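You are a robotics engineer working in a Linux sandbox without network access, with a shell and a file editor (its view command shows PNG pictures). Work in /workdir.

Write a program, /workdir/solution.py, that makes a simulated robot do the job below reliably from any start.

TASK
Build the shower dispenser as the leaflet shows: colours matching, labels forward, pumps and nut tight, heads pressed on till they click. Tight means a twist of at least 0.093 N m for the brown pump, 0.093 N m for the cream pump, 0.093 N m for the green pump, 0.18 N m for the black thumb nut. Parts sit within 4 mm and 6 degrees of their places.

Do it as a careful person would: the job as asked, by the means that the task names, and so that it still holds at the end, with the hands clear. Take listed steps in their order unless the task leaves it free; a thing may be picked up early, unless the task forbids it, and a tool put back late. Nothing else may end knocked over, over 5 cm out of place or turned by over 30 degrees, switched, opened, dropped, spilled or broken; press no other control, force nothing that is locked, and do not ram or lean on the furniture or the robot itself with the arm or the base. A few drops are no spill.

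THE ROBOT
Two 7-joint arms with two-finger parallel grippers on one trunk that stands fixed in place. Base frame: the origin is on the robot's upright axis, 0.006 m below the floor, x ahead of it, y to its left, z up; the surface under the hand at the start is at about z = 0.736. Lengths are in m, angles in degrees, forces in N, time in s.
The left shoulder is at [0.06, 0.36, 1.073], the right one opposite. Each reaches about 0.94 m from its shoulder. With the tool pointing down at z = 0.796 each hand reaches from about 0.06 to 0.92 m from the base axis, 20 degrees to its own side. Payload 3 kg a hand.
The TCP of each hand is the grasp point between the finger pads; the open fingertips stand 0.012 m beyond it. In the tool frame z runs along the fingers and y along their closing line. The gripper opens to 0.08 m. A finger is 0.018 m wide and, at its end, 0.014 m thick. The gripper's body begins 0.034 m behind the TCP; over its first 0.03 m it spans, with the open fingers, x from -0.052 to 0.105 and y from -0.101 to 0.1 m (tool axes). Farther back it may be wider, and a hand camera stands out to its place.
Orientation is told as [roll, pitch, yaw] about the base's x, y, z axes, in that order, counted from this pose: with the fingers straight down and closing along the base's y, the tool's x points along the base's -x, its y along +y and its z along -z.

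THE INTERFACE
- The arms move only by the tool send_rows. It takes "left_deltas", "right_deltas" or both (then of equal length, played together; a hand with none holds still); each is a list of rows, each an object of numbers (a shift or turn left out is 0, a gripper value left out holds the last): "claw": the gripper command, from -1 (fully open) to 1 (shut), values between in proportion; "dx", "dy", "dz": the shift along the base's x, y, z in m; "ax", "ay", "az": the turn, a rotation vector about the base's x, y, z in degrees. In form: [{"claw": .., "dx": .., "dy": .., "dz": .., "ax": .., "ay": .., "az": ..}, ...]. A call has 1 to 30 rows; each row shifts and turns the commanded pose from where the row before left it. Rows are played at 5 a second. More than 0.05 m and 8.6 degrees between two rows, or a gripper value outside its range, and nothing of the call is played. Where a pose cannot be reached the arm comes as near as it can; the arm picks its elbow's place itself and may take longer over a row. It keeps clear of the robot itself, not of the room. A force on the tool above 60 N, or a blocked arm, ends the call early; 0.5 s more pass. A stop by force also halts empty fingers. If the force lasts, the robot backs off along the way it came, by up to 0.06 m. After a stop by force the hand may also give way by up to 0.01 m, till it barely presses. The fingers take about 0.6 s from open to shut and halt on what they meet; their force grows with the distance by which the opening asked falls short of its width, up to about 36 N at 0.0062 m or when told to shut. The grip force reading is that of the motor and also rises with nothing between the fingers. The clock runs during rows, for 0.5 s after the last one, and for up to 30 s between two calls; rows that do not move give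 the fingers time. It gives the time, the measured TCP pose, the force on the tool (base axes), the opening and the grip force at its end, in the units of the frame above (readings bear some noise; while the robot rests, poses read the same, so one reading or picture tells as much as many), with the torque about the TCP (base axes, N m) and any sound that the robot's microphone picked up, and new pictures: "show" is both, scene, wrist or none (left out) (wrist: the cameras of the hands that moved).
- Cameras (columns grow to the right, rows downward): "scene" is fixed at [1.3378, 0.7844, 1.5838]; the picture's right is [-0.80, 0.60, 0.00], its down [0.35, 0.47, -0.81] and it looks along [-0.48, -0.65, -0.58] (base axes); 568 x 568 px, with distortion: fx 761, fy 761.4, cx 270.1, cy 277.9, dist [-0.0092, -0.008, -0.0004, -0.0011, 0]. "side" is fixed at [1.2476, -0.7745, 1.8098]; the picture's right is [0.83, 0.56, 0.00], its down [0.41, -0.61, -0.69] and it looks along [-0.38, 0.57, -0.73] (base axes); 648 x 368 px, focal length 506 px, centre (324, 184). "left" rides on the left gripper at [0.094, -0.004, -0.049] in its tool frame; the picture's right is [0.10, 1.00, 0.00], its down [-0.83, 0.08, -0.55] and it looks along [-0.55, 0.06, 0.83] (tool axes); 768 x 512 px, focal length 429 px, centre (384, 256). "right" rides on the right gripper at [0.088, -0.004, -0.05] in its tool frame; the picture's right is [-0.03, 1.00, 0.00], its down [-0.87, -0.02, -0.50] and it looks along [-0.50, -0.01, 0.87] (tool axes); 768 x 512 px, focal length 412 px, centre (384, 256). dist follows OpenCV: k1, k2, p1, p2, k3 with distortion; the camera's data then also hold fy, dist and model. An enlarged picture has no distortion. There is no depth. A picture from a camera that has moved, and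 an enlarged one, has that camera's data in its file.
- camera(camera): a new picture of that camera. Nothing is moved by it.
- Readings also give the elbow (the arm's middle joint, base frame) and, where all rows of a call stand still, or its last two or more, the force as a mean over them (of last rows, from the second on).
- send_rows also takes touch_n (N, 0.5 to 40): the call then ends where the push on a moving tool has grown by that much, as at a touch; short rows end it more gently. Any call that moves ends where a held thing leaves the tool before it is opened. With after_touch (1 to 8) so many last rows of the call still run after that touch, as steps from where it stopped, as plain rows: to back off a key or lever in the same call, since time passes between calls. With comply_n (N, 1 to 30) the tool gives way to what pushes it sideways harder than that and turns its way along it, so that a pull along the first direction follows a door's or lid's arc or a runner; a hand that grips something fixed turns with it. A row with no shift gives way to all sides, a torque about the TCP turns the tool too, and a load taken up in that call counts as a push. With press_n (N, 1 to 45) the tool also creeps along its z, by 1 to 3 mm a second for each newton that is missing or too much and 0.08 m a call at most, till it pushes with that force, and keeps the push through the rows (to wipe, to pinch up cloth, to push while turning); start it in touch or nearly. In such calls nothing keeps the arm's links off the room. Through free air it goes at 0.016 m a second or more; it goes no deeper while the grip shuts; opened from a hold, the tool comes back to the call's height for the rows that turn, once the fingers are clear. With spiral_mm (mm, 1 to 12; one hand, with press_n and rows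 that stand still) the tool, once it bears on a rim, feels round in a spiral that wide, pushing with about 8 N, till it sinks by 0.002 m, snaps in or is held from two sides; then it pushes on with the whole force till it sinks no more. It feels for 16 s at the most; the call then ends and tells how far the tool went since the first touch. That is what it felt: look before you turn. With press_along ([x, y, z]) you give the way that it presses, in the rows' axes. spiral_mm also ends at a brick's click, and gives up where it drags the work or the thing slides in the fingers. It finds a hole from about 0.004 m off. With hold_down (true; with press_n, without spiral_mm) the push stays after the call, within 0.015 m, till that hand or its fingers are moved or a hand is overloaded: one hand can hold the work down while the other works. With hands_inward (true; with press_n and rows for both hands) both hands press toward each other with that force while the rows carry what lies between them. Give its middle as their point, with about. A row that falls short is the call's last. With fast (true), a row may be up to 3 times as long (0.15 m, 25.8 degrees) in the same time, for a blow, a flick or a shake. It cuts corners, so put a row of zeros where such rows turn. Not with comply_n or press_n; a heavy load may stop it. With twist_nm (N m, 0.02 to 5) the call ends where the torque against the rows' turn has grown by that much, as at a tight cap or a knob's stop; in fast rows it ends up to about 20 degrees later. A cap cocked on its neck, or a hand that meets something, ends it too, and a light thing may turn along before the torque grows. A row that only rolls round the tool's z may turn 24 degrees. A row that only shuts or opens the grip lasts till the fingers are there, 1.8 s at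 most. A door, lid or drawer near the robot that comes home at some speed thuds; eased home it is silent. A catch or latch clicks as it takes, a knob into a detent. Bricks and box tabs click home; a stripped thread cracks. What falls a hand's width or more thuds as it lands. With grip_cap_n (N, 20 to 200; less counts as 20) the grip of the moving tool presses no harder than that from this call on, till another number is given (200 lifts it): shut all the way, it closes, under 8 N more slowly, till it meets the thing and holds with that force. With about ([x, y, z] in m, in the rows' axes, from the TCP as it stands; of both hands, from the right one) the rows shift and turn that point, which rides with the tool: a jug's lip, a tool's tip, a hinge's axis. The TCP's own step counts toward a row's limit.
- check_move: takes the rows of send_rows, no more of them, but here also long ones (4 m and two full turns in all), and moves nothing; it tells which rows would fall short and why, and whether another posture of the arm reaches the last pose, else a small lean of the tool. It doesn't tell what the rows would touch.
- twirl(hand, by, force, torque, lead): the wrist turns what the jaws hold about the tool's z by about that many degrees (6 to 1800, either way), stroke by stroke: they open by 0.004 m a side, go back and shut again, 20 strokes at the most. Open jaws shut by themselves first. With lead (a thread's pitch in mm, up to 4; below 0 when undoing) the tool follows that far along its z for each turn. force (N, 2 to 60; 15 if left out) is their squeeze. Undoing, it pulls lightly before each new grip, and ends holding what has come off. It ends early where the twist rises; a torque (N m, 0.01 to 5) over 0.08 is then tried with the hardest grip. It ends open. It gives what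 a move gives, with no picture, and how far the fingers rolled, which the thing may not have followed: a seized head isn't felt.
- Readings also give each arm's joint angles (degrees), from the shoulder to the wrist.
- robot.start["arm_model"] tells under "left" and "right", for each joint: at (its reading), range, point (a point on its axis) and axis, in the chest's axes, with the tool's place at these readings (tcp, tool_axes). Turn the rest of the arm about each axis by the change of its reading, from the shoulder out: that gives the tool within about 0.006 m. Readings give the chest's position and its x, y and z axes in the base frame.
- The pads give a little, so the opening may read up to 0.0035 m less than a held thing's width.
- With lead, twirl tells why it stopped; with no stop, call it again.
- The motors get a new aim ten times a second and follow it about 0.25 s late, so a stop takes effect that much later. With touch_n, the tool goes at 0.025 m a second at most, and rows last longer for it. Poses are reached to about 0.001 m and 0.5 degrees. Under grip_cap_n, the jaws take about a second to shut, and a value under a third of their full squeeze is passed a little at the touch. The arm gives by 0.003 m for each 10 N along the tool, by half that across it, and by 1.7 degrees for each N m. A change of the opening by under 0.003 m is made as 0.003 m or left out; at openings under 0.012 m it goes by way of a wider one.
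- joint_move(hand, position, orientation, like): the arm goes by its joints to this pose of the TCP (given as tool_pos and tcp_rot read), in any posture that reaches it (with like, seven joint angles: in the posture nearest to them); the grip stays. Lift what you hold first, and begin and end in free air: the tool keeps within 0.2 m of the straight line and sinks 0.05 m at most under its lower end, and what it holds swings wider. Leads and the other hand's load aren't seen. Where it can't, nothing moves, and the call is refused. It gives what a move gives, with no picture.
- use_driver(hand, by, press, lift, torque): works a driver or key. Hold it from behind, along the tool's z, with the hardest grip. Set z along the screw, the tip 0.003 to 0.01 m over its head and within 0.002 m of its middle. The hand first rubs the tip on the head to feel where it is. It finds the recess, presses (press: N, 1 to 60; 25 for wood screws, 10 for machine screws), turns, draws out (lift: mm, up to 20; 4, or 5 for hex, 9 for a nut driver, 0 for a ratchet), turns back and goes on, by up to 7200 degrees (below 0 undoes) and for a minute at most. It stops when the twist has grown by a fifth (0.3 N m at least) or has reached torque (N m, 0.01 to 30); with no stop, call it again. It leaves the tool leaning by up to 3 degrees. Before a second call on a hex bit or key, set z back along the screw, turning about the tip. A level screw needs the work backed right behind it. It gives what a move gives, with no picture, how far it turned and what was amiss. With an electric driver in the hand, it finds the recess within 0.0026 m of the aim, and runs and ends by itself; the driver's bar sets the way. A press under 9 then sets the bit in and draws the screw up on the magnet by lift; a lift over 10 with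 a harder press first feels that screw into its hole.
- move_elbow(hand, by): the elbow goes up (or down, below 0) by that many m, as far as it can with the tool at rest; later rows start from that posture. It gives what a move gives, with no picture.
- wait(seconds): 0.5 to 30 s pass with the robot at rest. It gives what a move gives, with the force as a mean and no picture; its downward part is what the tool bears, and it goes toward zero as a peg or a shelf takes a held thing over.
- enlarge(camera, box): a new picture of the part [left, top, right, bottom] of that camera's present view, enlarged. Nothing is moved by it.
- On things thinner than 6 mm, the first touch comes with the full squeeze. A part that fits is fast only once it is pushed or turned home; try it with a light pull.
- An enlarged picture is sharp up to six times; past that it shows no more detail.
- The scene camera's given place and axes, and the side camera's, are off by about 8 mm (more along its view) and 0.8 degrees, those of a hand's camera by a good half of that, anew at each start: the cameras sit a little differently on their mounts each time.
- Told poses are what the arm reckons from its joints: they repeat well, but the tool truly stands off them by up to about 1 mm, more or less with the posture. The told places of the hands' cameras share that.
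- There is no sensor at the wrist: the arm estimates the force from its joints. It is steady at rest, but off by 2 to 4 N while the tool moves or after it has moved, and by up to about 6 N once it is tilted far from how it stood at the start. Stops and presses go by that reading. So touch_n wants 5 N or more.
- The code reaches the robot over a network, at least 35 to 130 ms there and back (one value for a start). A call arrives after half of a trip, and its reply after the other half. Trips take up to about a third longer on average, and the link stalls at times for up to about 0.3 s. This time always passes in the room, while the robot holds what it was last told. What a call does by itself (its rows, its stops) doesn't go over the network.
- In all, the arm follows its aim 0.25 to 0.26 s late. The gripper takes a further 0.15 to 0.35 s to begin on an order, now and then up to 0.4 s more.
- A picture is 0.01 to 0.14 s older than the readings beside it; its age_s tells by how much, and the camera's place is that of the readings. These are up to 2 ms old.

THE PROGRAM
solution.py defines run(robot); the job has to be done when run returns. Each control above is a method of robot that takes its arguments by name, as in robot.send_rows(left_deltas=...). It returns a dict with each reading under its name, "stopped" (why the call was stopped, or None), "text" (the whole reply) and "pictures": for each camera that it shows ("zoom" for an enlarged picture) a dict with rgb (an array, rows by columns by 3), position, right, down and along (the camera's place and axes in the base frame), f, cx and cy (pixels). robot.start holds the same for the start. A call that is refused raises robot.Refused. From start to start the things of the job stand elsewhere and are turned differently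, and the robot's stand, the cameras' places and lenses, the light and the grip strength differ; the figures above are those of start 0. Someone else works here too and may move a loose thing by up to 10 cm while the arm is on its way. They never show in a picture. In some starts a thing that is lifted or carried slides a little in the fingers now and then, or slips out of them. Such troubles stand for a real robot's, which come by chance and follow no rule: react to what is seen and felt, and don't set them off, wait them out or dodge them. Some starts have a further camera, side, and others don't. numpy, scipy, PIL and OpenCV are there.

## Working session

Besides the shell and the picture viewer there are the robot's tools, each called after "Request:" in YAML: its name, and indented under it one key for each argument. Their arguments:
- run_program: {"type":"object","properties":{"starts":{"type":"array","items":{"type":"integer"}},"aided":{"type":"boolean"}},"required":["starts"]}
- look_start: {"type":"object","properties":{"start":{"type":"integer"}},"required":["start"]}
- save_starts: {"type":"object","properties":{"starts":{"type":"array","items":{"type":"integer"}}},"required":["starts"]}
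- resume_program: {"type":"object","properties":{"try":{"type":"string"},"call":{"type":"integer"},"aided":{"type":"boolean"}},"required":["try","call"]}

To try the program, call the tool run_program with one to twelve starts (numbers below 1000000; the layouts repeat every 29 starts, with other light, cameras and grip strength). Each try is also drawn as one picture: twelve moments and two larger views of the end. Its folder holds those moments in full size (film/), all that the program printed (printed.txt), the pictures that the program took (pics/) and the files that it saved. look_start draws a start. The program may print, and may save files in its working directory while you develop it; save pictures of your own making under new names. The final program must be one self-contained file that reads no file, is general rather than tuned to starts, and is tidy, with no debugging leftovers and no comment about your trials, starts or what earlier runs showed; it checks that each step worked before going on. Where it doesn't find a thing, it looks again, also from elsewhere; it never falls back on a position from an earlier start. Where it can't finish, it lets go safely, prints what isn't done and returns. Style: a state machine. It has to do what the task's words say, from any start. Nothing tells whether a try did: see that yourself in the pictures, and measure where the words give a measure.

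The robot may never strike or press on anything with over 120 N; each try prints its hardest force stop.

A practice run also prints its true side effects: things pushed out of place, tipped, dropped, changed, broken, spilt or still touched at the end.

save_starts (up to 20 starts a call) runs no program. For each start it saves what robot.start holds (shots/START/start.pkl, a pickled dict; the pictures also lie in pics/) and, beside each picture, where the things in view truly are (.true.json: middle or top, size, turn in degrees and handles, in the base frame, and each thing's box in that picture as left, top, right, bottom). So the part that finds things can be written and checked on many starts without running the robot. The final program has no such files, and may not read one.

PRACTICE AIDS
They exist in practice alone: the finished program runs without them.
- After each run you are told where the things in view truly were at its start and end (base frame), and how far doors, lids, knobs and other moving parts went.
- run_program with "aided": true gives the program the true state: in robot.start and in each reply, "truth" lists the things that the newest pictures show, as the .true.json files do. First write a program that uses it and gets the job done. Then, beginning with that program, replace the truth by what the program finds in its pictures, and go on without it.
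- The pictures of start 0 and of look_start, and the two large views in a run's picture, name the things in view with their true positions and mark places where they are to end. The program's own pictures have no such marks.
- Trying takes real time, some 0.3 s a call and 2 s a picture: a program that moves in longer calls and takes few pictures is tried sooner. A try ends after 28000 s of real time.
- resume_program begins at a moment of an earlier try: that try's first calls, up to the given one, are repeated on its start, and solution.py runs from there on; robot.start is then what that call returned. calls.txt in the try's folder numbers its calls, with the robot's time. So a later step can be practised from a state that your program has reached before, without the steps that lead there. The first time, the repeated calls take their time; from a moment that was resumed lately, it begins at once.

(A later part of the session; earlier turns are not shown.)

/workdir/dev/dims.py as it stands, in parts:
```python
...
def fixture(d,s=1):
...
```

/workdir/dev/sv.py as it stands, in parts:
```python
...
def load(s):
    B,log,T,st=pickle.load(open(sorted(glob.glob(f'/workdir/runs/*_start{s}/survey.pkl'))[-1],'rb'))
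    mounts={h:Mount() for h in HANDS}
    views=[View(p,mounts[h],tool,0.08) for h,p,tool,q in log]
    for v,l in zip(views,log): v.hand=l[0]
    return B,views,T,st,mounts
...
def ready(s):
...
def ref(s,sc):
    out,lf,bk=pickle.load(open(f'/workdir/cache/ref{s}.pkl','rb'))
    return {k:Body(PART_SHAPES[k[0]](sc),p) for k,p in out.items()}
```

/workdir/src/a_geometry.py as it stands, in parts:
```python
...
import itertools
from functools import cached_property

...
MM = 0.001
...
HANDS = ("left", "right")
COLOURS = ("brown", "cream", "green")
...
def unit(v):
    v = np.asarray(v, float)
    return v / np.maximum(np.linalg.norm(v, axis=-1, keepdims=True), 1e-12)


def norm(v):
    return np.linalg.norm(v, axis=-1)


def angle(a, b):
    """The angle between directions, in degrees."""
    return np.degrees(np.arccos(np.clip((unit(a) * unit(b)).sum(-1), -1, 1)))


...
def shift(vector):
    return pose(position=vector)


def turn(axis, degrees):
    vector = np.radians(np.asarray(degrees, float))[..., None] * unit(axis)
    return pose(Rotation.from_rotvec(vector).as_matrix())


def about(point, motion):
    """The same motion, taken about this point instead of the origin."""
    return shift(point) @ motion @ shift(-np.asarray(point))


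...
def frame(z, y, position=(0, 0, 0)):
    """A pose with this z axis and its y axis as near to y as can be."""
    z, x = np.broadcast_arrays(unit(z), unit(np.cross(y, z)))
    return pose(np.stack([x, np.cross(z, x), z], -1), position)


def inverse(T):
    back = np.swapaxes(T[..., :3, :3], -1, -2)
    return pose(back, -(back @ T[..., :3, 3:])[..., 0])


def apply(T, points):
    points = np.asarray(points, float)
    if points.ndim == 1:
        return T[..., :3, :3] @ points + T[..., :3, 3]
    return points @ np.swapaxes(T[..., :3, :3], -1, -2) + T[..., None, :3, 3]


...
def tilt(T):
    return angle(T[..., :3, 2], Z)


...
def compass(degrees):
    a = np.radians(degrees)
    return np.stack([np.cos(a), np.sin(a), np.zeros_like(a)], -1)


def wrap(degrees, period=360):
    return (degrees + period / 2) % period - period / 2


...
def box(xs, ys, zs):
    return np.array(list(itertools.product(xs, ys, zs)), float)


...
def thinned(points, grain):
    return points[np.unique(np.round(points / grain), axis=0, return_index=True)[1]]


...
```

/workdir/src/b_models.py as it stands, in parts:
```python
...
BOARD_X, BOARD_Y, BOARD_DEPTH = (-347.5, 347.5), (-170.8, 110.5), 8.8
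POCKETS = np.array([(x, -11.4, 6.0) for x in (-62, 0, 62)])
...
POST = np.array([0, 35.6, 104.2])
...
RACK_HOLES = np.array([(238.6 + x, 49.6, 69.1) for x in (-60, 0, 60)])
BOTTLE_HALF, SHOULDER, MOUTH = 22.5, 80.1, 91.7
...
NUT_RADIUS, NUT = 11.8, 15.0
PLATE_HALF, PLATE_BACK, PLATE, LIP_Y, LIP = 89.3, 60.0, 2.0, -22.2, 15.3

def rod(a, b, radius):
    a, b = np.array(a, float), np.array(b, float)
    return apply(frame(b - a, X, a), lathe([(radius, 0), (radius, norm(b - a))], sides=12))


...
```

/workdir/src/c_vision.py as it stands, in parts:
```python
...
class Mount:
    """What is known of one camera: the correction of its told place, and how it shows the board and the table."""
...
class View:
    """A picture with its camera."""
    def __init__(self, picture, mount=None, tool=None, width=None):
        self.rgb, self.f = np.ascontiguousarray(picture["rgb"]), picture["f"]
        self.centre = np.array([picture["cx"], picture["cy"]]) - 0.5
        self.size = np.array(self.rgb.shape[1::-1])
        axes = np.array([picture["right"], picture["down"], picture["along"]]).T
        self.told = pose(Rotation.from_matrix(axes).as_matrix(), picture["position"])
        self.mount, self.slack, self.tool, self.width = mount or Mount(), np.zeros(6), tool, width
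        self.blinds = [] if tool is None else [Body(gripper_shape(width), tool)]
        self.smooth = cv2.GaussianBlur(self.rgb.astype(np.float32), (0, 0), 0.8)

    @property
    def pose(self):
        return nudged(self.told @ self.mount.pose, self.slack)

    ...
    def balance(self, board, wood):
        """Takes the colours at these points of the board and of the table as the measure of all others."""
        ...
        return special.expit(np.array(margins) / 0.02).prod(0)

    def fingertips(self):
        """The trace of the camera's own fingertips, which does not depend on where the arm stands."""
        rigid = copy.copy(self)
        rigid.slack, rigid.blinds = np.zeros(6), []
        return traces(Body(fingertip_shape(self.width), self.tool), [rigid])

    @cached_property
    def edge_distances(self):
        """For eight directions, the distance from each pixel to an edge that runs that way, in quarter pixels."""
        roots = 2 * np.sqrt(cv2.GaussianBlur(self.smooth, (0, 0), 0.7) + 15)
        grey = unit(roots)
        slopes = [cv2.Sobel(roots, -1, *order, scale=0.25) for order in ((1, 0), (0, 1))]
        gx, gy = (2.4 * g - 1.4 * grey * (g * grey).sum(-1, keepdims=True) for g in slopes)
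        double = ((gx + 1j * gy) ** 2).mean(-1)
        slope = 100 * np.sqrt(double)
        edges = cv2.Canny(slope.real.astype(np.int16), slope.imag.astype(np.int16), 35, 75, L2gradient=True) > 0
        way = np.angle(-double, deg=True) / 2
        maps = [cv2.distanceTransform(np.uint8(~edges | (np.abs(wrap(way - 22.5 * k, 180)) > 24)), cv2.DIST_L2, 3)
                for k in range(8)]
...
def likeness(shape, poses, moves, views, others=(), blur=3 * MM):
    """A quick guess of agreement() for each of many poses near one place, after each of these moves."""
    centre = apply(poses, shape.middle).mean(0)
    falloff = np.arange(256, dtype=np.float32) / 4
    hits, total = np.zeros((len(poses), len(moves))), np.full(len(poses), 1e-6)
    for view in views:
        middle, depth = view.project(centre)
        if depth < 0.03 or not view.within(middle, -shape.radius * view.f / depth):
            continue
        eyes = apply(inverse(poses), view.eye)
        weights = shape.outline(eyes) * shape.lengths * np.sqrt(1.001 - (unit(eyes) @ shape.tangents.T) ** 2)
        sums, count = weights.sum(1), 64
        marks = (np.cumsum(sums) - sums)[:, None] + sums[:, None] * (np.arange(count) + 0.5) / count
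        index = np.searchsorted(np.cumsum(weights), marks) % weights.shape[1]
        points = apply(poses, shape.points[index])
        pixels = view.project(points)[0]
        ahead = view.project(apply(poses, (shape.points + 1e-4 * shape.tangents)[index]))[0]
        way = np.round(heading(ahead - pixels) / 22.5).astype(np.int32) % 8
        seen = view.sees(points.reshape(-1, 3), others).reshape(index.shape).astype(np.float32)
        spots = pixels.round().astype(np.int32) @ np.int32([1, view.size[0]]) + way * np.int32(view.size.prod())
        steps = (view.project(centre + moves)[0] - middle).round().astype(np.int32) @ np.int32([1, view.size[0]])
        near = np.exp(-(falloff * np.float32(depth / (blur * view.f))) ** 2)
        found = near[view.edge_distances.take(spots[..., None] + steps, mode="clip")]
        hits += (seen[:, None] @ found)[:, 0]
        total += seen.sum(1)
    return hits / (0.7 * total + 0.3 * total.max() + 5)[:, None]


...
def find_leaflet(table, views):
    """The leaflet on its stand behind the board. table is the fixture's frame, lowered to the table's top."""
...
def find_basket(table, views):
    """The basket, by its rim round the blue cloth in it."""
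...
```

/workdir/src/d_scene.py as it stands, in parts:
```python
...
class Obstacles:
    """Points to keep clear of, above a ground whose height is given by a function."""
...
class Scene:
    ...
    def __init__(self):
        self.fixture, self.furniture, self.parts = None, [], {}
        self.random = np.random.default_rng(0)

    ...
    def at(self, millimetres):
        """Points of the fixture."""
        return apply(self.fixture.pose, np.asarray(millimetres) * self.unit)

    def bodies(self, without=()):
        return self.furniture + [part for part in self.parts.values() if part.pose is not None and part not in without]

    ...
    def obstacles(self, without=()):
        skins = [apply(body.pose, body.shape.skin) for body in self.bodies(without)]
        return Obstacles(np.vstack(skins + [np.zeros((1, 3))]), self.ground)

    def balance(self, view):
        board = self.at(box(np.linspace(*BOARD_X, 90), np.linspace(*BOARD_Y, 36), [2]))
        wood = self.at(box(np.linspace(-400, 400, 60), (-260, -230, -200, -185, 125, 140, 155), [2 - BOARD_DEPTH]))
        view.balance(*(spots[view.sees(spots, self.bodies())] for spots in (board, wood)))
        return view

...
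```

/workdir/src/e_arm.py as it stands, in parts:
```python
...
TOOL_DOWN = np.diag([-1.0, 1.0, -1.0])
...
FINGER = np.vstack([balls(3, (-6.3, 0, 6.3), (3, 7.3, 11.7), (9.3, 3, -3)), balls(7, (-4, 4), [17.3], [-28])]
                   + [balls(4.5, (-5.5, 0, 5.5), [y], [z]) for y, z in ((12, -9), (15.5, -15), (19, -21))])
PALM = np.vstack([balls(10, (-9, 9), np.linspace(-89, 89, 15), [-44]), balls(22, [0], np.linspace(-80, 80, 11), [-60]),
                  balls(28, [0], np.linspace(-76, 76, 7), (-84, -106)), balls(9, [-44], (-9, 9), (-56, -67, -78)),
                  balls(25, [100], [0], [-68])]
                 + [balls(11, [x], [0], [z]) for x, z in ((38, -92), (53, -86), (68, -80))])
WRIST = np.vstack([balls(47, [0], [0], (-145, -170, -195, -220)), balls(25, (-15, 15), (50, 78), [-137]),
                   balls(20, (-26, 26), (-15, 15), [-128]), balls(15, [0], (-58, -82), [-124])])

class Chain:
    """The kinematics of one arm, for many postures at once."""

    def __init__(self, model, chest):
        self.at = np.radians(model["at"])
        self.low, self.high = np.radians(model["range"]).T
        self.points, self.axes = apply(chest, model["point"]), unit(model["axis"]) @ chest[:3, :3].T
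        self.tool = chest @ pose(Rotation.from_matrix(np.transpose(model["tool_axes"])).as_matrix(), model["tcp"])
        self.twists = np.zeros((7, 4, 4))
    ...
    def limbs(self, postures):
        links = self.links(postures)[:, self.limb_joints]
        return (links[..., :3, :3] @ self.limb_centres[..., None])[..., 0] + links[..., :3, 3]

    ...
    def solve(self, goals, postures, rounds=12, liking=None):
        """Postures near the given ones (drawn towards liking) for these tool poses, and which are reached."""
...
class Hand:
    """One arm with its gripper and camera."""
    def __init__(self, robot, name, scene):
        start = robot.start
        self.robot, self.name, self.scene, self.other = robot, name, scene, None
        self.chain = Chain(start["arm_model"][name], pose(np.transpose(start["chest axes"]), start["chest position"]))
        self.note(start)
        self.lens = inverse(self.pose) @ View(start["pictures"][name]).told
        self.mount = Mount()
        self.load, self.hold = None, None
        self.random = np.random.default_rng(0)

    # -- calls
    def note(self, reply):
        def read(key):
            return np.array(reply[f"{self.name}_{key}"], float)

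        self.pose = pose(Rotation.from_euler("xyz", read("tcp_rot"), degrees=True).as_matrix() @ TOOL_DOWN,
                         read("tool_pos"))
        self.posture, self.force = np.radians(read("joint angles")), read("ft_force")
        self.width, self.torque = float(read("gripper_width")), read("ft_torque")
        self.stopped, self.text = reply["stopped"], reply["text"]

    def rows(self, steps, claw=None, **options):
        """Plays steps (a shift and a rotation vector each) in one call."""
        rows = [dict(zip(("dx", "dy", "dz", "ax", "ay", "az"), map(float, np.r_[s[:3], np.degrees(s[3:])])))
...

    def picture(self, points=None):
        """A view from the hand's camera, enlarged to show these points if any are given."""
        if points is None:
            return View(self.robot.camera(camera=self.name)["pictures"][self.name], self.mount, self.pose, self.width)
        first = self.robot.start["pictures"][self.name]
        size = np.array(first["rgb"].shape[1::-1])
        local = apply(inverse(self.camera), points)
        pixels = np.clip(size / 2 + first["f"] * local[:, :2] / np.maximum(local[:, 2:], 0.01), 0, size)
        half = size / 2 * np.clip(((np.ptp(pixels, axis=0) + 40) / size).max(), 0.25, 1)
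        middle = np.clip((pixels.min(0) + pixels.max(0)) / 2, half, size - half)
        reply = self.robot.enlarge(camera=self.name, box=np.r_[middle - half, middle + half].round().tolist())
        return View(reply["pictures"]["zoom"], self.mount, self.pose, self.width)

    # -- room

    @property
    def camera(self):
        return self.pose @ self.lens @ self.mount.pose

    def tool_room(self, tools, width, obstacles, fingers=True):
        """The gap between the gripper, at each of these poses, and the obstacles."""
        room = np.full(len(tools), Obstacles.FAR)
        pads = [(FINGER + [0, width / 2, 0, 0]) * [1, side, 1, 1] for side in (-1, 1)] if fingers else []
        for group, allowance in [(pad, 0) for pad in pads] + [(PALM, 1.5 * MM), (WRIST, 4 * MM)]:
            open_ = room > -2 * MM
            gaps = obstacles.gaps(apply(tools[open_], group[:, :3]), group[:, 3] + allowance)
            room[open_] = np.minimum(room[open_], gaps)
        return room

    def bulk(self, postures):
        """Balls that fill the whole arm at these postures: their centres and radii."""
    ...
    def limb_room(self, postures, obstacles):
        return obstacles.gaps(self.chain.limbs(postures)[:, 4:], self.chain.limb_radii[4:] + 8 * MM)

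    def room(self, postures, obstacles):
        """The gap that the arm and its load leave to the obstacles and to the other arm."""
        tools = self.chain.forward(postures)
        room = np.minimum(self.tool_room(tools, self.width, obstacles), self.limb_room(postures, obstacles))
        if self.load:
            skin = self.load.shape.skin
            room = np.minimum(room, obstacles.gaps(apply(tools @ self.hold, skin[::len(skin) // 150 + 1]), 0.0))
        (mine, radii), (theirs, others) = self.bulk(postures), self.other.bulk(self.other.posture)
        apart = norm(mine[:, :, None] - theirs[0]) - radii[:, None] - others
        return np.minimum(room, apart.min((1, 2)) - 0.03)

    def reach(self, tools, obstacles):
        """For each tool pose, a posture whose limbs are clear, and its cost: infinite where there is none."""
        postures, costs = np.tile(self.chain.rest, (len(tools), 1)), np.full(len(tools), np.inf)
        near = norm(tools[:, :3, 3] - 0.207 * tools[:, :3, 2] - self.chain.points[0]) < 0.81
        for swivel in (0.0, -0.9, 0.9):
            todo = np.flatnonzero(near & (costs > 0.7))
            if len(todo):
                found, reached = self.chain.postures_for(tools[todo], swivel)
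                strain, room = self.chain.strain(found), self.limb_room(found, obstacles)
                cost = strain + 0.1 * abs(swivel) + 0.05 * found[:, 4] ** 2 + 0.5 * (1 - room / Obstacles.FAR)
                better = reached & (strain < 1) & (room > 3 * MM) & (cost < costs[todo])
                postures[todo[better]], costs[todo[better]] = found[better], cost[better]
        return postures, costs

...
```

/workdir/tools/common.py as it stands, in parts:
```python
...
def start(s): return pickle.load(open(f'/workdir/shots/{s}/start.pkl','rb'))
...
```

```bash
cd /workdir && python - <<'E'
s=open('src/c_vision.py').read()
s=s.replace('''    for view in views:
        blue += view''','''    for view in (view for view in views if view.tool is not None):
        blue += view''')
s=s.replace('''        self.smooth = cv2.GaussianBlur(self.rgb.astype(np.float32), (0, 0), 0.8)
''','''
    @cached_property
    def smooth(self):
        return cv2.GaussianBlur(self.rgb.astype(np.float32), (0, 0), 0.8)
''')
open('src/c_vision.py','w').write(s)

s=open('src/e_arm.py').read()
i=s.index("    def picture(self"); j=s.index("    # -- room")
s=s[:i]+'''    def picture(self, points=None):
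        """A view from the hand's camera, enlarged to show these points if any are given."""
        if points is None:
            picture = self.robot.camera(camera=self.name)["pictures"][self.name]
        else:
            picture = enlarged(self.robot, self.name, self.camera, points)
        return self.scene.balance(View(picture, self.mount, self.pose, self.width))

'''+s[j:]
s=s.replace('''class Chain:''','''def pads(width):
    return [(FINGER + [0, width / 2, 0, 0]) * [1, side, 1, 1] for side in (-1, 1)]


def enlarged(robot, camera, place, points):
    """A picture from the camera at that place, enlarged to show these points."""
    first = robot.start["pictures"][camera]
    size = np.array(first["rgb"].shape[1::-1])
    local = apply(inverse(place), points)
    pixels = np.clip([first["cx"], first["cy"]] + first["f"] * local[:, :2] / np.maximum(local[:, 2:], 0.01), 0, size)
    half = size / 2 * np.clip(((np.ptp(pixels, axis=0) + 30) / size).max(), 0.2, 1)
    middle = np.clip((pixels.min(0) + pixels.max(0)) / 2, half, size - half)
    return robot.enlarge(camera=camera, box=np.r_[middle - half, middle + half].round().tolist())["pictures"]["zoom"]


class Balls:
    """The robot's arms, for what they hide from the fixed cameras."""

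    def __init__(self, hands):
        self.centres, self.radii = [], []
        for hand in hands:
            tool = np.vstack(pads(hand.width) + [PALM, WRIST])
            self.centres += [*hand.chain.limbs(hand.posture)[0], *apply(hand.pose, tool[:, :3])]
            self.radii += [*hand.chain.limb_radii, *tool[:, 3]]

    def hides(self, points, eye, swell):
        sight, centres = points - eye, self.centres - eye
        along = unit(sight) @ centres.T
        near = norm(centres) ** 2 - along ** 2 < (np.array(self.radii) + swell / 2) ** 2
        return (near & (along < norm(sight)[:, None])).any(1)


class Chain:''')
s=s.replace('''    def tool_room(self, tools, width, obstacles, fingers=True):
        """The gap between the gripper, at each of these poses, and the obstacles."""
        room = np.full(len(tools), Obstacles.FAR)
        pads = [(FINGER + [0, width / 2, 0, 0]) * [1, side, 1, 1] for side in (-1, 1)] if fingers else []
        for group, allowance in [(pad, 0) for pad in pads] + [(PALM, 1.5 * MM), (WRIST, 4 * MM)]:
            open_ = room > -2 * MM
            gaps = obstacles.gaps(apply(tools[open_], group[:, :3]), group[:, 3] + allowance)
            room[open_] = np.minimum(room[open_], gaps)
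        return room

''','')
s=s.replace("self.tool_room(","tool_room(")
s=s.replace('''def enlarged(''','''def tool_room(tools, widths, obstacles):
    """The gap between the gripper, at each of these poses, and the obstacles."""
    room = np.full(len(tools), Obstacles.FAR)
    groups = [(PALM, 0, 1.5 * MM), (FINGER, 1, 0), (FINGER * [1, -1, 1, 1], -1, 0), (WRIST, 0, 4 * MM)]
    for group, side, allowance in groups:
        hopeful = room > -2 * MM
        places = (tools @ shift(np.multiply.outer(widths, side * Y / 2)))[hopeful]
        room[hopeful] = np.minimum(room[hopeful], obstacles.gaps(apply(places, group[:, :3]), group[:, 3] + allowance))
    return room


def enlarged(''')
s=s.replace('''        self.note(start)
''','''        self.load, self.hold = None, None
        self.note(start)
''').replace('''        self.mount = Mount()
        self.load, self.hold = None, None
''','''        self.mount = Mount()
''')
s=s.replace('''        self.stopped, self.text = reply["stopped"], reply["text"]
''','''        self.stopped, self.text = reply["stopped"], reply["text"]
        if self.load:
            self.load.pose = self.pose @ self.hold
''')
open('src/e_arm.py','w').write(s)
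s=open('src/d_scene.py').read()
s=s.replace('''    def balance(self, view):
''','''    def balance(self, view):
        if self.fixture is None:
            return view
''')
open('src/d_scene.py','w').write(s)
E
cat > src/f_plan.py <<'E'
from e_arm import *
# ---------------------------------------------------------------- planning

ALL_ROUND, SQUARE = np.arange(0, 360, 10), (0, 90, 180, 270)
ANY_LEAN = np.arange(-170, 181, 10)

# Where the parts may be taken (mm, degrees): point, width, cost, directions of closing round the part's axis,
# leans of the tool away from that axis, and how far the middle of the pads may stay short of the point.
HOLDS = {
    "bottle": [((0, 0, MOUTH), 21.6, 0, ALL_ROUND, (0, -10, 10, -20, 20), (1, 2, 4))]
    + [((0, 0, z), 45, cost, SQUARE, np.arange(-130, 131, 10), (4, 14)) for z, cost in ((30, 1), (45, 0.6), (60, 0.6))],
    "pump": [((0, 0, 8.5), 29.7, 0, ALL_ROUND, ANY_LEAN, (2, 5))]
    + [((0, 0, z), width, cost, ALL_ROUND, ANY_LEAN, [3]) for z, width, cost in
       ((29, 13.1, 1.2), (37, 6.3, 1), (41, 6.3, 1.3), (-12, 11.3, 0.8), (-16, 11.3, 1.2), (-38, 3.8, 2), (-58, 3.8, 2.5))],
    "plate": [((x, LIP_Y, LIP), 2, (x / 60) ** 2, (0, 180), np.arange(-40, 41, 5), (-0.5, 0, 1, 2, 3))
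              for x in (0, -31, 31, -55, 55, -78, 78)],
    "nut": [((0, 0, NUT / 2), 23.6, 0, ALL_ROUND, ANY_LEAN, (6, 8))],
    "head": [((0, 0, z), 24.1, cost, ALL_ROUND, ANY_LEAN, (2, 5, 7)) for z, cost in ((9.3, 0), (3, 0.6))]
    + [((0, -27, 14), 6.3, 1.5, (90, 270), ANY_LEAN, (2, 5))],
}
RISE = {"bottle": 0.055, "pump": 0.085, "plate": 0.045, "nut": 0.03, "head": 0.03}
LEAST_GAP = 0.6 * MM


@dataclass
class Grips:
    """Poses of the tool in a part's own frame, each with its width, cost and lean."""
    poses: np.ndarray
    widths: np.ndarray
    costs: np.ndarray
    leans: np.ndarray

    def __getitem__(self, index):
        return Grips(self.poses[index], self.widths[index], self.costs[index], self.leans[index])


@dataclass
class Move:
    """One way to take a part and set it down. The ways are offsets of the tool from where it grips or lets go."""
    hand: Hand
    grip: Grips
    cost: float
    opening: float
    way_in: np.ndarray
    pick_posture: np.ndarray
    way_out: np.ndarray = None
    goal: np.ndarray = None
    way_down: np.ndarray = None
    way_back: np.ndarray = None
    place_posture: np.ndarray = None
    purpose: str = None


def grips_of(part, scale):
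    found = []
    for point, width, cost, closings, leans, backs in HOLDS[part.kind]:
        closing, lean, back = box(closings, leans, backs).T
        poses = (shift(np.array(point) * scale) @ turn(Z, closing) @ turn(Y, lean) @ pose(TOOL_DOWN)
                 @ shift(np.outer(-back * MM, Z)))
        found.append((poses, np.full(len(back), width * scale), cost + 0.03 * (back - min(backs)), lean))
    grips = Grips(*map(np.concatenate, zip(*found)))
    itself = Obstacles(part.shape.skin, lambda points: -1)
    return grips[tool_room(grips.poses, grips.widths + 2 * MM, itself) > LEAST_GAP]


def along(ways, step=0.012):
    """Offsets along ways that lead from zero through their corners."""
    corners = np.concatenate([np.zeros_like(ways[..., :1, :]), ways], -2)
    legs = [np.linspace(a, b, int(norm(b - a).max(initial=0) / step) + 2)[1:]
            for a, b in itertools.pairwise(np.moveaxis(corners, -2, 0))]
    return np.concatenate([corners[None, ..., 0, :]] + legs)


def way_room(tools, widths, ways, obstacles):
    """The least gap that the gripper leaves on a way from each pose."""
    room, widths = np.full(len(tools), Obstacles.FAR), np.broadcast_to(widths, len(tools))
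    for offset in along(ways):
        hopeful = room > LEAST_GAP
        moved = (shift(offset) @ tools)[hopeful]
        room[hopeful] = np.minimum(room[hopeful], tool_room(moved, widths[hopeful], obstacles))
    return room


def ways_back(tools, widths, obstacles):
    """For each pose, a clear way between it and free air for the open gripper, and the gap on that way."""
    back = -tools[:, :3, 2]
    ways, room = np.zeros((len(tools), 1, 3)), np.zeros(len(tools))
    for direction in (back, back * 0 + Z, unit(back * [1, 1, 0.15])):
        todo = room <= LEAST_GAP
        ways[todo, 0] = 0.05 * direction[todo]
        room[todo] = way_room(tools[todo], np.broadcast_to(widths, len(tools))[todo], ways[todo], obstacles)
    return ways, room


def follow(hand, tools, postures, ways, obstacles):
    """The postures at the ends of ways from these poses, and which ways the arm can go."""
    able = np.ones(len(tools), bool)
    for offset in along(ways, 0.04)[1:]:
        postures, reached = hand.chain.solve(shift(offset) @ tools, postures)
        able &= reached & (hand.chain.strain(postures) < 1.2) & (hand.limb_room(postures, obstacles) > 3 * MM)
    return postures, able


def tightness(room):
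    return np.where(room > LEAST_GAP, 1.5 * np.exp(-room / (2.5 * MM)), np.inf)


class Planner:
    """Finds a hand, a grip and clear ways to take one part from where it lies to one of several goals."""

    def __init__(self, scene, hands, part, grips):
        self.scene, self.part, self.others = scene, part, scene.obstacles(without=[part])
        self.exits = self._exits()
        self.picks = self._picks(hands, grips)

    def _exits(self):
        """Ways on which the part itself comes free."""
        ways = [np.array([0.01 * Z, 0.06 * Z])]
        ways += [np.array([0.01 * (Z + side), 0.05 * (Z + side)]) for side in 0.6 * compass(ALL_ROUND[::3])]
        ways += [np.array([0.004 * Z + 0.002 * side, 0.02 * Z + length * side])
                 for length in (0.06, 0.12) for side in compass(ALL_ROUND[::2])]
        skin, exits = apply(self.part.pose, self.part.shape.skin), []
        for way in ways:
            gaps = self.others.gaps(skin + along(np.vstack([way, way[-1] + 0.06 * Z]), 0.005)[:, None], 0.0)
            if (gaps[2:] > min(gaps[0] + MM, 2 * MM)).all() and gaps[5:].min() > 2.5 * MM and gaps[-13:].min() > 6 * MM:
                exits.append((norm(way[-1, :2]) - 3 * gaps.mean(), way))
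        return [way for _, way in sorted(exits, key=lambda item: item[0])[:6]]

    def _picks(self, hands, grips):
        everything = self.scene.obstacles()
        grips = grips[angle((self.part.pose @ grips.poses)[:, :3, 2], -Z) < 72]
        grips = grips[tool_room(self.part.pose @ grips.poses, grips.widths + 5 * MM, self.others) > LEAST_GAP]
        tools, count = self.part.pose @ grips.poses, len(grips.costs)
        costs, openings, ways_in = np.full(count, np.inf), np.zeros(count), np.zeros((count, 1, 3))
        for spare, extra in ((0.012, 0), (0.005, 0.6)):
            todo = np.isinf(costs)
            openings[todo] = grips.widths[todo] + spare
            ways_in[todo], room = ways_back(tools[todo], openings[todo], everything)
            costs[todo] = tightness(room) + extra
        ways_out, stuck = np.zeros((count, 2, 3)), np.isfinite(costs)
        for way in self.exits:
            ways_out[stuck] = way
            stuck[stuck] = way_room(tools[stuck], grips.widths[stuck], way, self.others) <= LEAST_GAP
        costs += grips.costs + (angle(tools[:, :3, 2], -Z) / 70) ** 2 + np.where(stuck, np.inf, 0)
        keep, picks = np.flatnonzero(np.isfinite(costs)), []
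        for hand in hands:
            postures, strain = hand.reach(tools[keep], self.others)
            index, postures, strain = (values[np.isfinite(strain)] for values in (keep, postures, strain))
            if len(index):
                above, able = follow(hand, tools[index], postures, ways_in[index], self.others)
                able &= follow(hand, tools[index], postures, ways_out[index], self.others)[1]
                picks += [Move(hand, grips[k], costs[k] + extra, openings[k], ways_in[k], posture, ways_out[k])
                          for k, extra, posture in zip(index[able], strain[able], above[able])]
        return picks

    def plan(self, goals, goal_costs, rise, dislike):
        """The cheapest move to any of the goals, or None. dislike(grip) adds to a grip's cost."""
        ranked = sorted(((pick.cost + dislike(pick.grip), pick) for pick in self.picks), key=lambda item: item[0])
        best, tried, way_down = None, set(), np.array([rise * Z])
        for cost, pick in ranked:
            if cost + (0.3 + 0.03 * len(tried)) >= (best.cost if best else np.inf) or len(tried) > 150:
                break
            hand, grip = pick.hand, pick.grip
            likeness_key = grip.poses[2] if self.part.kind in ("pump", "nut") else grip.poses[:3, :3]
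            key = (hand.name, *likeness_key.round(3).ravel())
            if key in tried:
                continue
            tried.add(key)
            tools = goals @ grip.poses
            lean = angle(tools[:, :3, 2], -Z)
            keep = np.flatnonzero((lean < 92) & hand.near(tools))
            ways, room = ways_back(tools[keep], grip.widths + 8 * MM, self.others)
            keep, ways, room = (values[room > LEAST_GAP] for values in (keep, ways, room))
            room = np.minimum(room, way_room(tools[keep], grip.widths, way_down, self.others))
            total = cost + goal_costs[keep] + tightness(room) + (lean[keep] / 90) ** 2
            order = np.argsort(total)[:min(60, np.isfinite(total).sum())]
            if len(order):
                keep, ways = keep[order], ways[order]
                postures, strain = hand.reach(tools[keep], self.others)
                above, able = follow(hand, tools[keep], postures, way_down, self.others)
                able &= follow(hand, tools[keep], postures, ways, self.others)[1]
                total = np.where(able, total[order] + strain, np.inf)
                total += 0.08 * np.abs(above - pick.pick_posture).max(1)
                k = total.argmin()
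                if total[k] < (best.cost if best else np.inf):
                    best = replace(pick, cost=total[k], goal=goals[keep[k]], way_down=way_down, way_back=ways[k],
                                   place_posture=above[k])
        return best
E
sed -i 's/^from functools import cached_property/from dataclasses import dataclass, replace\nfrom functools import cached_property/' src/a_geometry.py
cat >> src/f_plan.py <<'E'

    def spots(self, radius):
        """Free places on the board, roomy and near the holder, with their costs."""
        scene, inset = self.scene, radius / MM + 12
        cells = scene.at(box(np.arange(BOARD_X[0] + inset, BOARD_X[1] - inset, 10),
                             np.arange(BOARD_Y[0] + inset, BOARD_Y[1] - inset, 10), [0]))
        standing = self.others.tree.data[self.others.tree.data[:, 2] > cells[0, 2] + MM]
        room = cKDTree(standing[:, :2]).query(cells[:, :2])[0] - radius
        stretch = [norm((cells - shoulder)[:, :2]) for shoulder in self.shoulders]
        seat_side = np.argmin(norm(self.shoulders - scene.fixture.pose[:3, 3]))
        costs = 2 * np.exp(-room / 0.025) + 25 * np.clip(stretch[seat_side] - 0.72, 0, None)
        costs += 3 * np.clip(stretch[1 - seat_side] - 0.75, 0, None) + 0.2 * scene.random.random(len(cells))
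        costs[room < 0.008], found = np.inf, []
        while len(found) < 6 and np.isfinite(costs.min()):
            found.append((cells[costs.argmin()], costs.min()))
            costs[norm(cells - found[-1][0]) < 0.07] = np.inf
        return found

    def to_rest(self, lies, dislike, drops=(0,)):
        """A move that lays the part on a free spot, in one of these orientations."""
        part, goals, costs = self.part, [], []
        for lie in lies:
            turned = turn(Z, ALL_ROUND[::3]) @ pose(lie[:3, :3]) @ shift(-part.shape.middle)
            corners = apply(turned[0], part.shape.corners)
            for (spot, cost), drop in itertools.product(self.spots(min(norm(corners[:, :2]).max(), 0.042)), drops):
                places = shift(spot + Z * (drop - corners[:, 2].min())) @ turned
                skins = apply(places, thinned(part.shape.skin, 0.006))
                free = (self.others.gaps(skins + 0.012 * Z, 0.0) > 0.0105) & (self.others.gaps(skins + 0.04 * Z, 0.0) > 0.01)
                goals += list(places[free])
                costs += [cost + 100 * drop] * free.sum()
        return self.plan(np.array(goals), np.array(costs), 0.04, dislike) if goals else None

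    def to_seat(self, seat):
        kind = self.part.kind
        goals = seat @ turn(Z, np.arange(0, 360, 15) if kind in ("pump", "nut") else [0])
        if kind == "nut" and tilt(self.part.pose) > 90:
            goals = goals @ about(self.part.core, turn(X, 180))

        def dislike(grip):
            lean = min(abs(grip.leans), 180 - abs(grip.leans)) if kind == "nut" else abs(grip.leans)
            most = {"bottle": 20, "pump": 60, "plate": 10, "nut": 0, "head": 30}[kind]
            weak = grip.costs > (0.5 if kind != "bottle" else 1) or (kind == "pump" and grip.leans < 0)
            return np.inf if lean > most or weak else lean / 60

        return self.plan(goals, np.zeros(len(goals)), RISE[kind], dislike)

    def to_rack(self):
        holes = self.scene.at(RACK_HOLES)
        pumps = [body for body in self.scene.bodies([self.part]) if isinstance(body, Part)]
        others = cKDTree(np.vstack([apply(body.pose, body.shape.skin) for body in pumps])[:, :2])
        holes = holes[others.query(holes[:, :2])[0] > 6 * MM]
        drop, spin, hole = box((1, 8, 24), np.arange(0, 360, 20), range(len(holes))).reshape(-1, 3).T
        goals = shift(holes[hole.astype(int)] + np.outer(drop * MM, Z)) @ turn(Z, spin)
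        return self.plan(goals, drop / 20, RISE["pump"] - 0.01, lambda grip: 1.0 * (grip.leans < 0))

    def options(self, seat):
        """Moves that bring the part nearer to its seat, the most direct first, with what they are for."""
        part, slope = self.part, tilt(self.part.pose)
        yield "seat", self.to_seat(seat)
        if part.kind == "pump":
            yield "rack", self.to_rack()
        else:
            upright = turn(X, 180 * (part.kind == "nut" and slope > 90))
            yield "rest", self.to_rest([upright], lambda grip: 0, (0, 0.005, 0.011))
        if part.kind == "head" and slope > 120:
            yield "rest", self.to_rest(turn(X, -90) @ turn(Z, [-30, 30]), lambda grip: 0, (0, 0.005, 0.011))
        yield "rest", self.aside()

    def aside(self):
        """A move that lays the part on a free spot much as it lies now."""
        lies = self.part.lies()[:, None] @ turn(Z, {"bottle": SQUARE, "plate": [0], "head": [0]}.get(self.part.kind, ALL_ROUND))
        lies = lies.reshape(-1, 4, 4)
        lies = lies[np.abs(wrap(tilt(lies), 90)) < 10]
        return self.to_rest([lies[angle(lies[:, 2, :3], self.part.pose[2, :3]).argmin()]], lambda grip: 0, (0, 0.004))
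E
python - <<'E'
s=open('/workdir/src/f_plan.py').read()
s=s.replace('''        self.exits = self._exits()
''','''        self.shoulders = np.array([hand.chain.points[0] for hand in hands])
        self.exits = self._exits()
''')
open('/workdir/src/f_plan.py','w').write(s)
s=open('/workdir/src/e_arm.py').read()
s=s.replace('''        near = norm(tools[:, :3, 3] - 0.207 * tools[:, :3, 2] - self.chain.points[0]) < 0.81
''','').replace("np.flatnonzero(near & (costs > 0.7))","np.flatnonzero(self.near(tools) & (costs > 0.7))")
s=s.replace('''    def reach(self''','''    def near(self, tools):
        return norm(tools[:, :3, 3] - 0.207 * tools[:, :3, 2] - self.chain.points[0]) < 0.81

    def reach(self''')
open('/workdir/src/e_arm.py','w').write(s)
s=open('/workdir/src/d_scene.py').read()
s=s.replace('''    def bodies(self''','''    def seat(self, part):
        """The pose of a part in the finished dispenser."""
        if part.kind in ("plate", "nut"):
            point = {"plate": [0, POCKETS[1, 1], POST[2]], "nut": POST + Z * PLATE}[part.kind]
        else:
            point = POCKETS[self.order.index(part.colour)] + Z * SEAT_HEIGHTS[part.kind]
        return self.fixture.pose @ shift(np.array(point) * self.unit)

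    def bodies(self''').replace("self.fixture, self.furniture, self.parts = None, [], {}","self.fixture, self.furniture, self.parts, self.order = None, [], {}, COLOURS")
open('/workdir/src/d_scene.py','w').write(s)
s=open('/workdir/src/b_models.py').read()
s=s.replace('''

def rod(''','''SEAT_HEIGHTS = {"bottle": 0.0, "pump": 81.0, "head": 112.0}
# How far above its seat a part rests before it is screwed or pressed home.
PERCH = {"bottle": 0.0, "pump": 7.0, "plate": 0.0, "nut": 9.0, "head": 6.0}


def rod(''',1)
open('/workdir/src/b_models.py','w').write(s)
E
cat > dev/t12.py <<'E'
# offline planning over the layouts
from sv import *
from f_plan import *
class Rb: pass
for s in map(int,sys.argv[1:]):
    S,views,T,st=ready(s); R=ref(s,S.unit/MM); t0=time.time()
    S.furniture+=[b for b in (find_leaflet(S.table,views),find_basket(S.table,views)) if b]
    for k,b in R.items(): S.parts[k[0],k[1] or {'plate':'steel','nut':'black'}[k[0]]].pose=b.pose
    rb=Rb(); rb.start=st; H=[Hand(rb,h,S) for h in HANDS]; o=[]
    for kind in ('bottle','pump','plate','nut','head'):
        ps=[p for p in S.parts.values() if p.kind==kind]; G=grips_of(ps[0],S.unit)
        for p in ps:
            seat=S.seat(p); txt=p.colour[0]+kind[:2]+':'
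            for n in range(4):
                if kind in('pump','nut') and 20<tilt(p.pose)<160: p.pose=frame(p.pose[:3,2],Z,p.pose[:3,3])
                P=Planner(S,H,p,G)
                why,m=next(((w,m) for w,m in P.options(shift(Z*PERCH[kind]*S.unit)@seat) if m),(None,None))
                if not m: txt+='FAIL(%d,%d)'%(len(P.exits),len(P.picks)); break
                txt+='%s%s%d/%.1f,'%(m.hand.name[0].upper(),{'seat':'','rack':'k','rest':'r'}[why],m.grip.leans,m.cost)
                if why=='seat': break
                p.pose=m.goal.copy()
                p.pose[2,3]-= apply(p.pose,p.shape.corners)[:,2].min()-S.fixture.pose[2,3] if why=='rest' else p.pose[2,3]-S.at(RACK_HOLES[0])[2]
            p.pose=seat
            if not(n==0 and m and m.cost<2): o.append(txt)
    print(s,'%.0fs'%(time.time()-t0),*o,flush=True)
E
tools/par.sh dev/t12.py 0 1 2 3
```

```text
0 28s cbo:FAIL(0,0) bpu:Lk90/2.6,FAIL(0,0) cpu:Rr110/1.9,Rk60/2.7,FAIL(0,0) gpu:Lr110/5.5,Rk70/2.7,FAIL(0,0) spl:FAIL(6,0) bnu:Lr20/3.1,R0/0.6, ghe:L20/2.1,
1 30s bpu:Lr-110/3.3,R60/3.0, cpu:FAIL(6,0) gpu:FAIL(6,0) spl:Rr15/4.0,Rr0/1.0,R5/1.5, bnu:Lr10/1.8,R0/0.6, bhe:Lr-10/2.6,R0/0.8, ghe:FAIL(6,0)
2 30s bpu:Lk-80/3.6,FAIL(0,0) cpu:L60/3.3, gpu:L60/4.1, spl:Rr0/0.8,Rr0/0.7,R5/1.4, ghe:Lr40/4.1,R0/0.7,
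3 39s bpu:FAIL(6,0) cpu:Rr100/1.2,Rk90/2.9,FAIL(0,0) gpu:FAIL(6,0) spl:Lr0/0.9,Lr0/0.9,Lr0/1.0,Lr0/1.0, ghe:FAIL(6,0)
```

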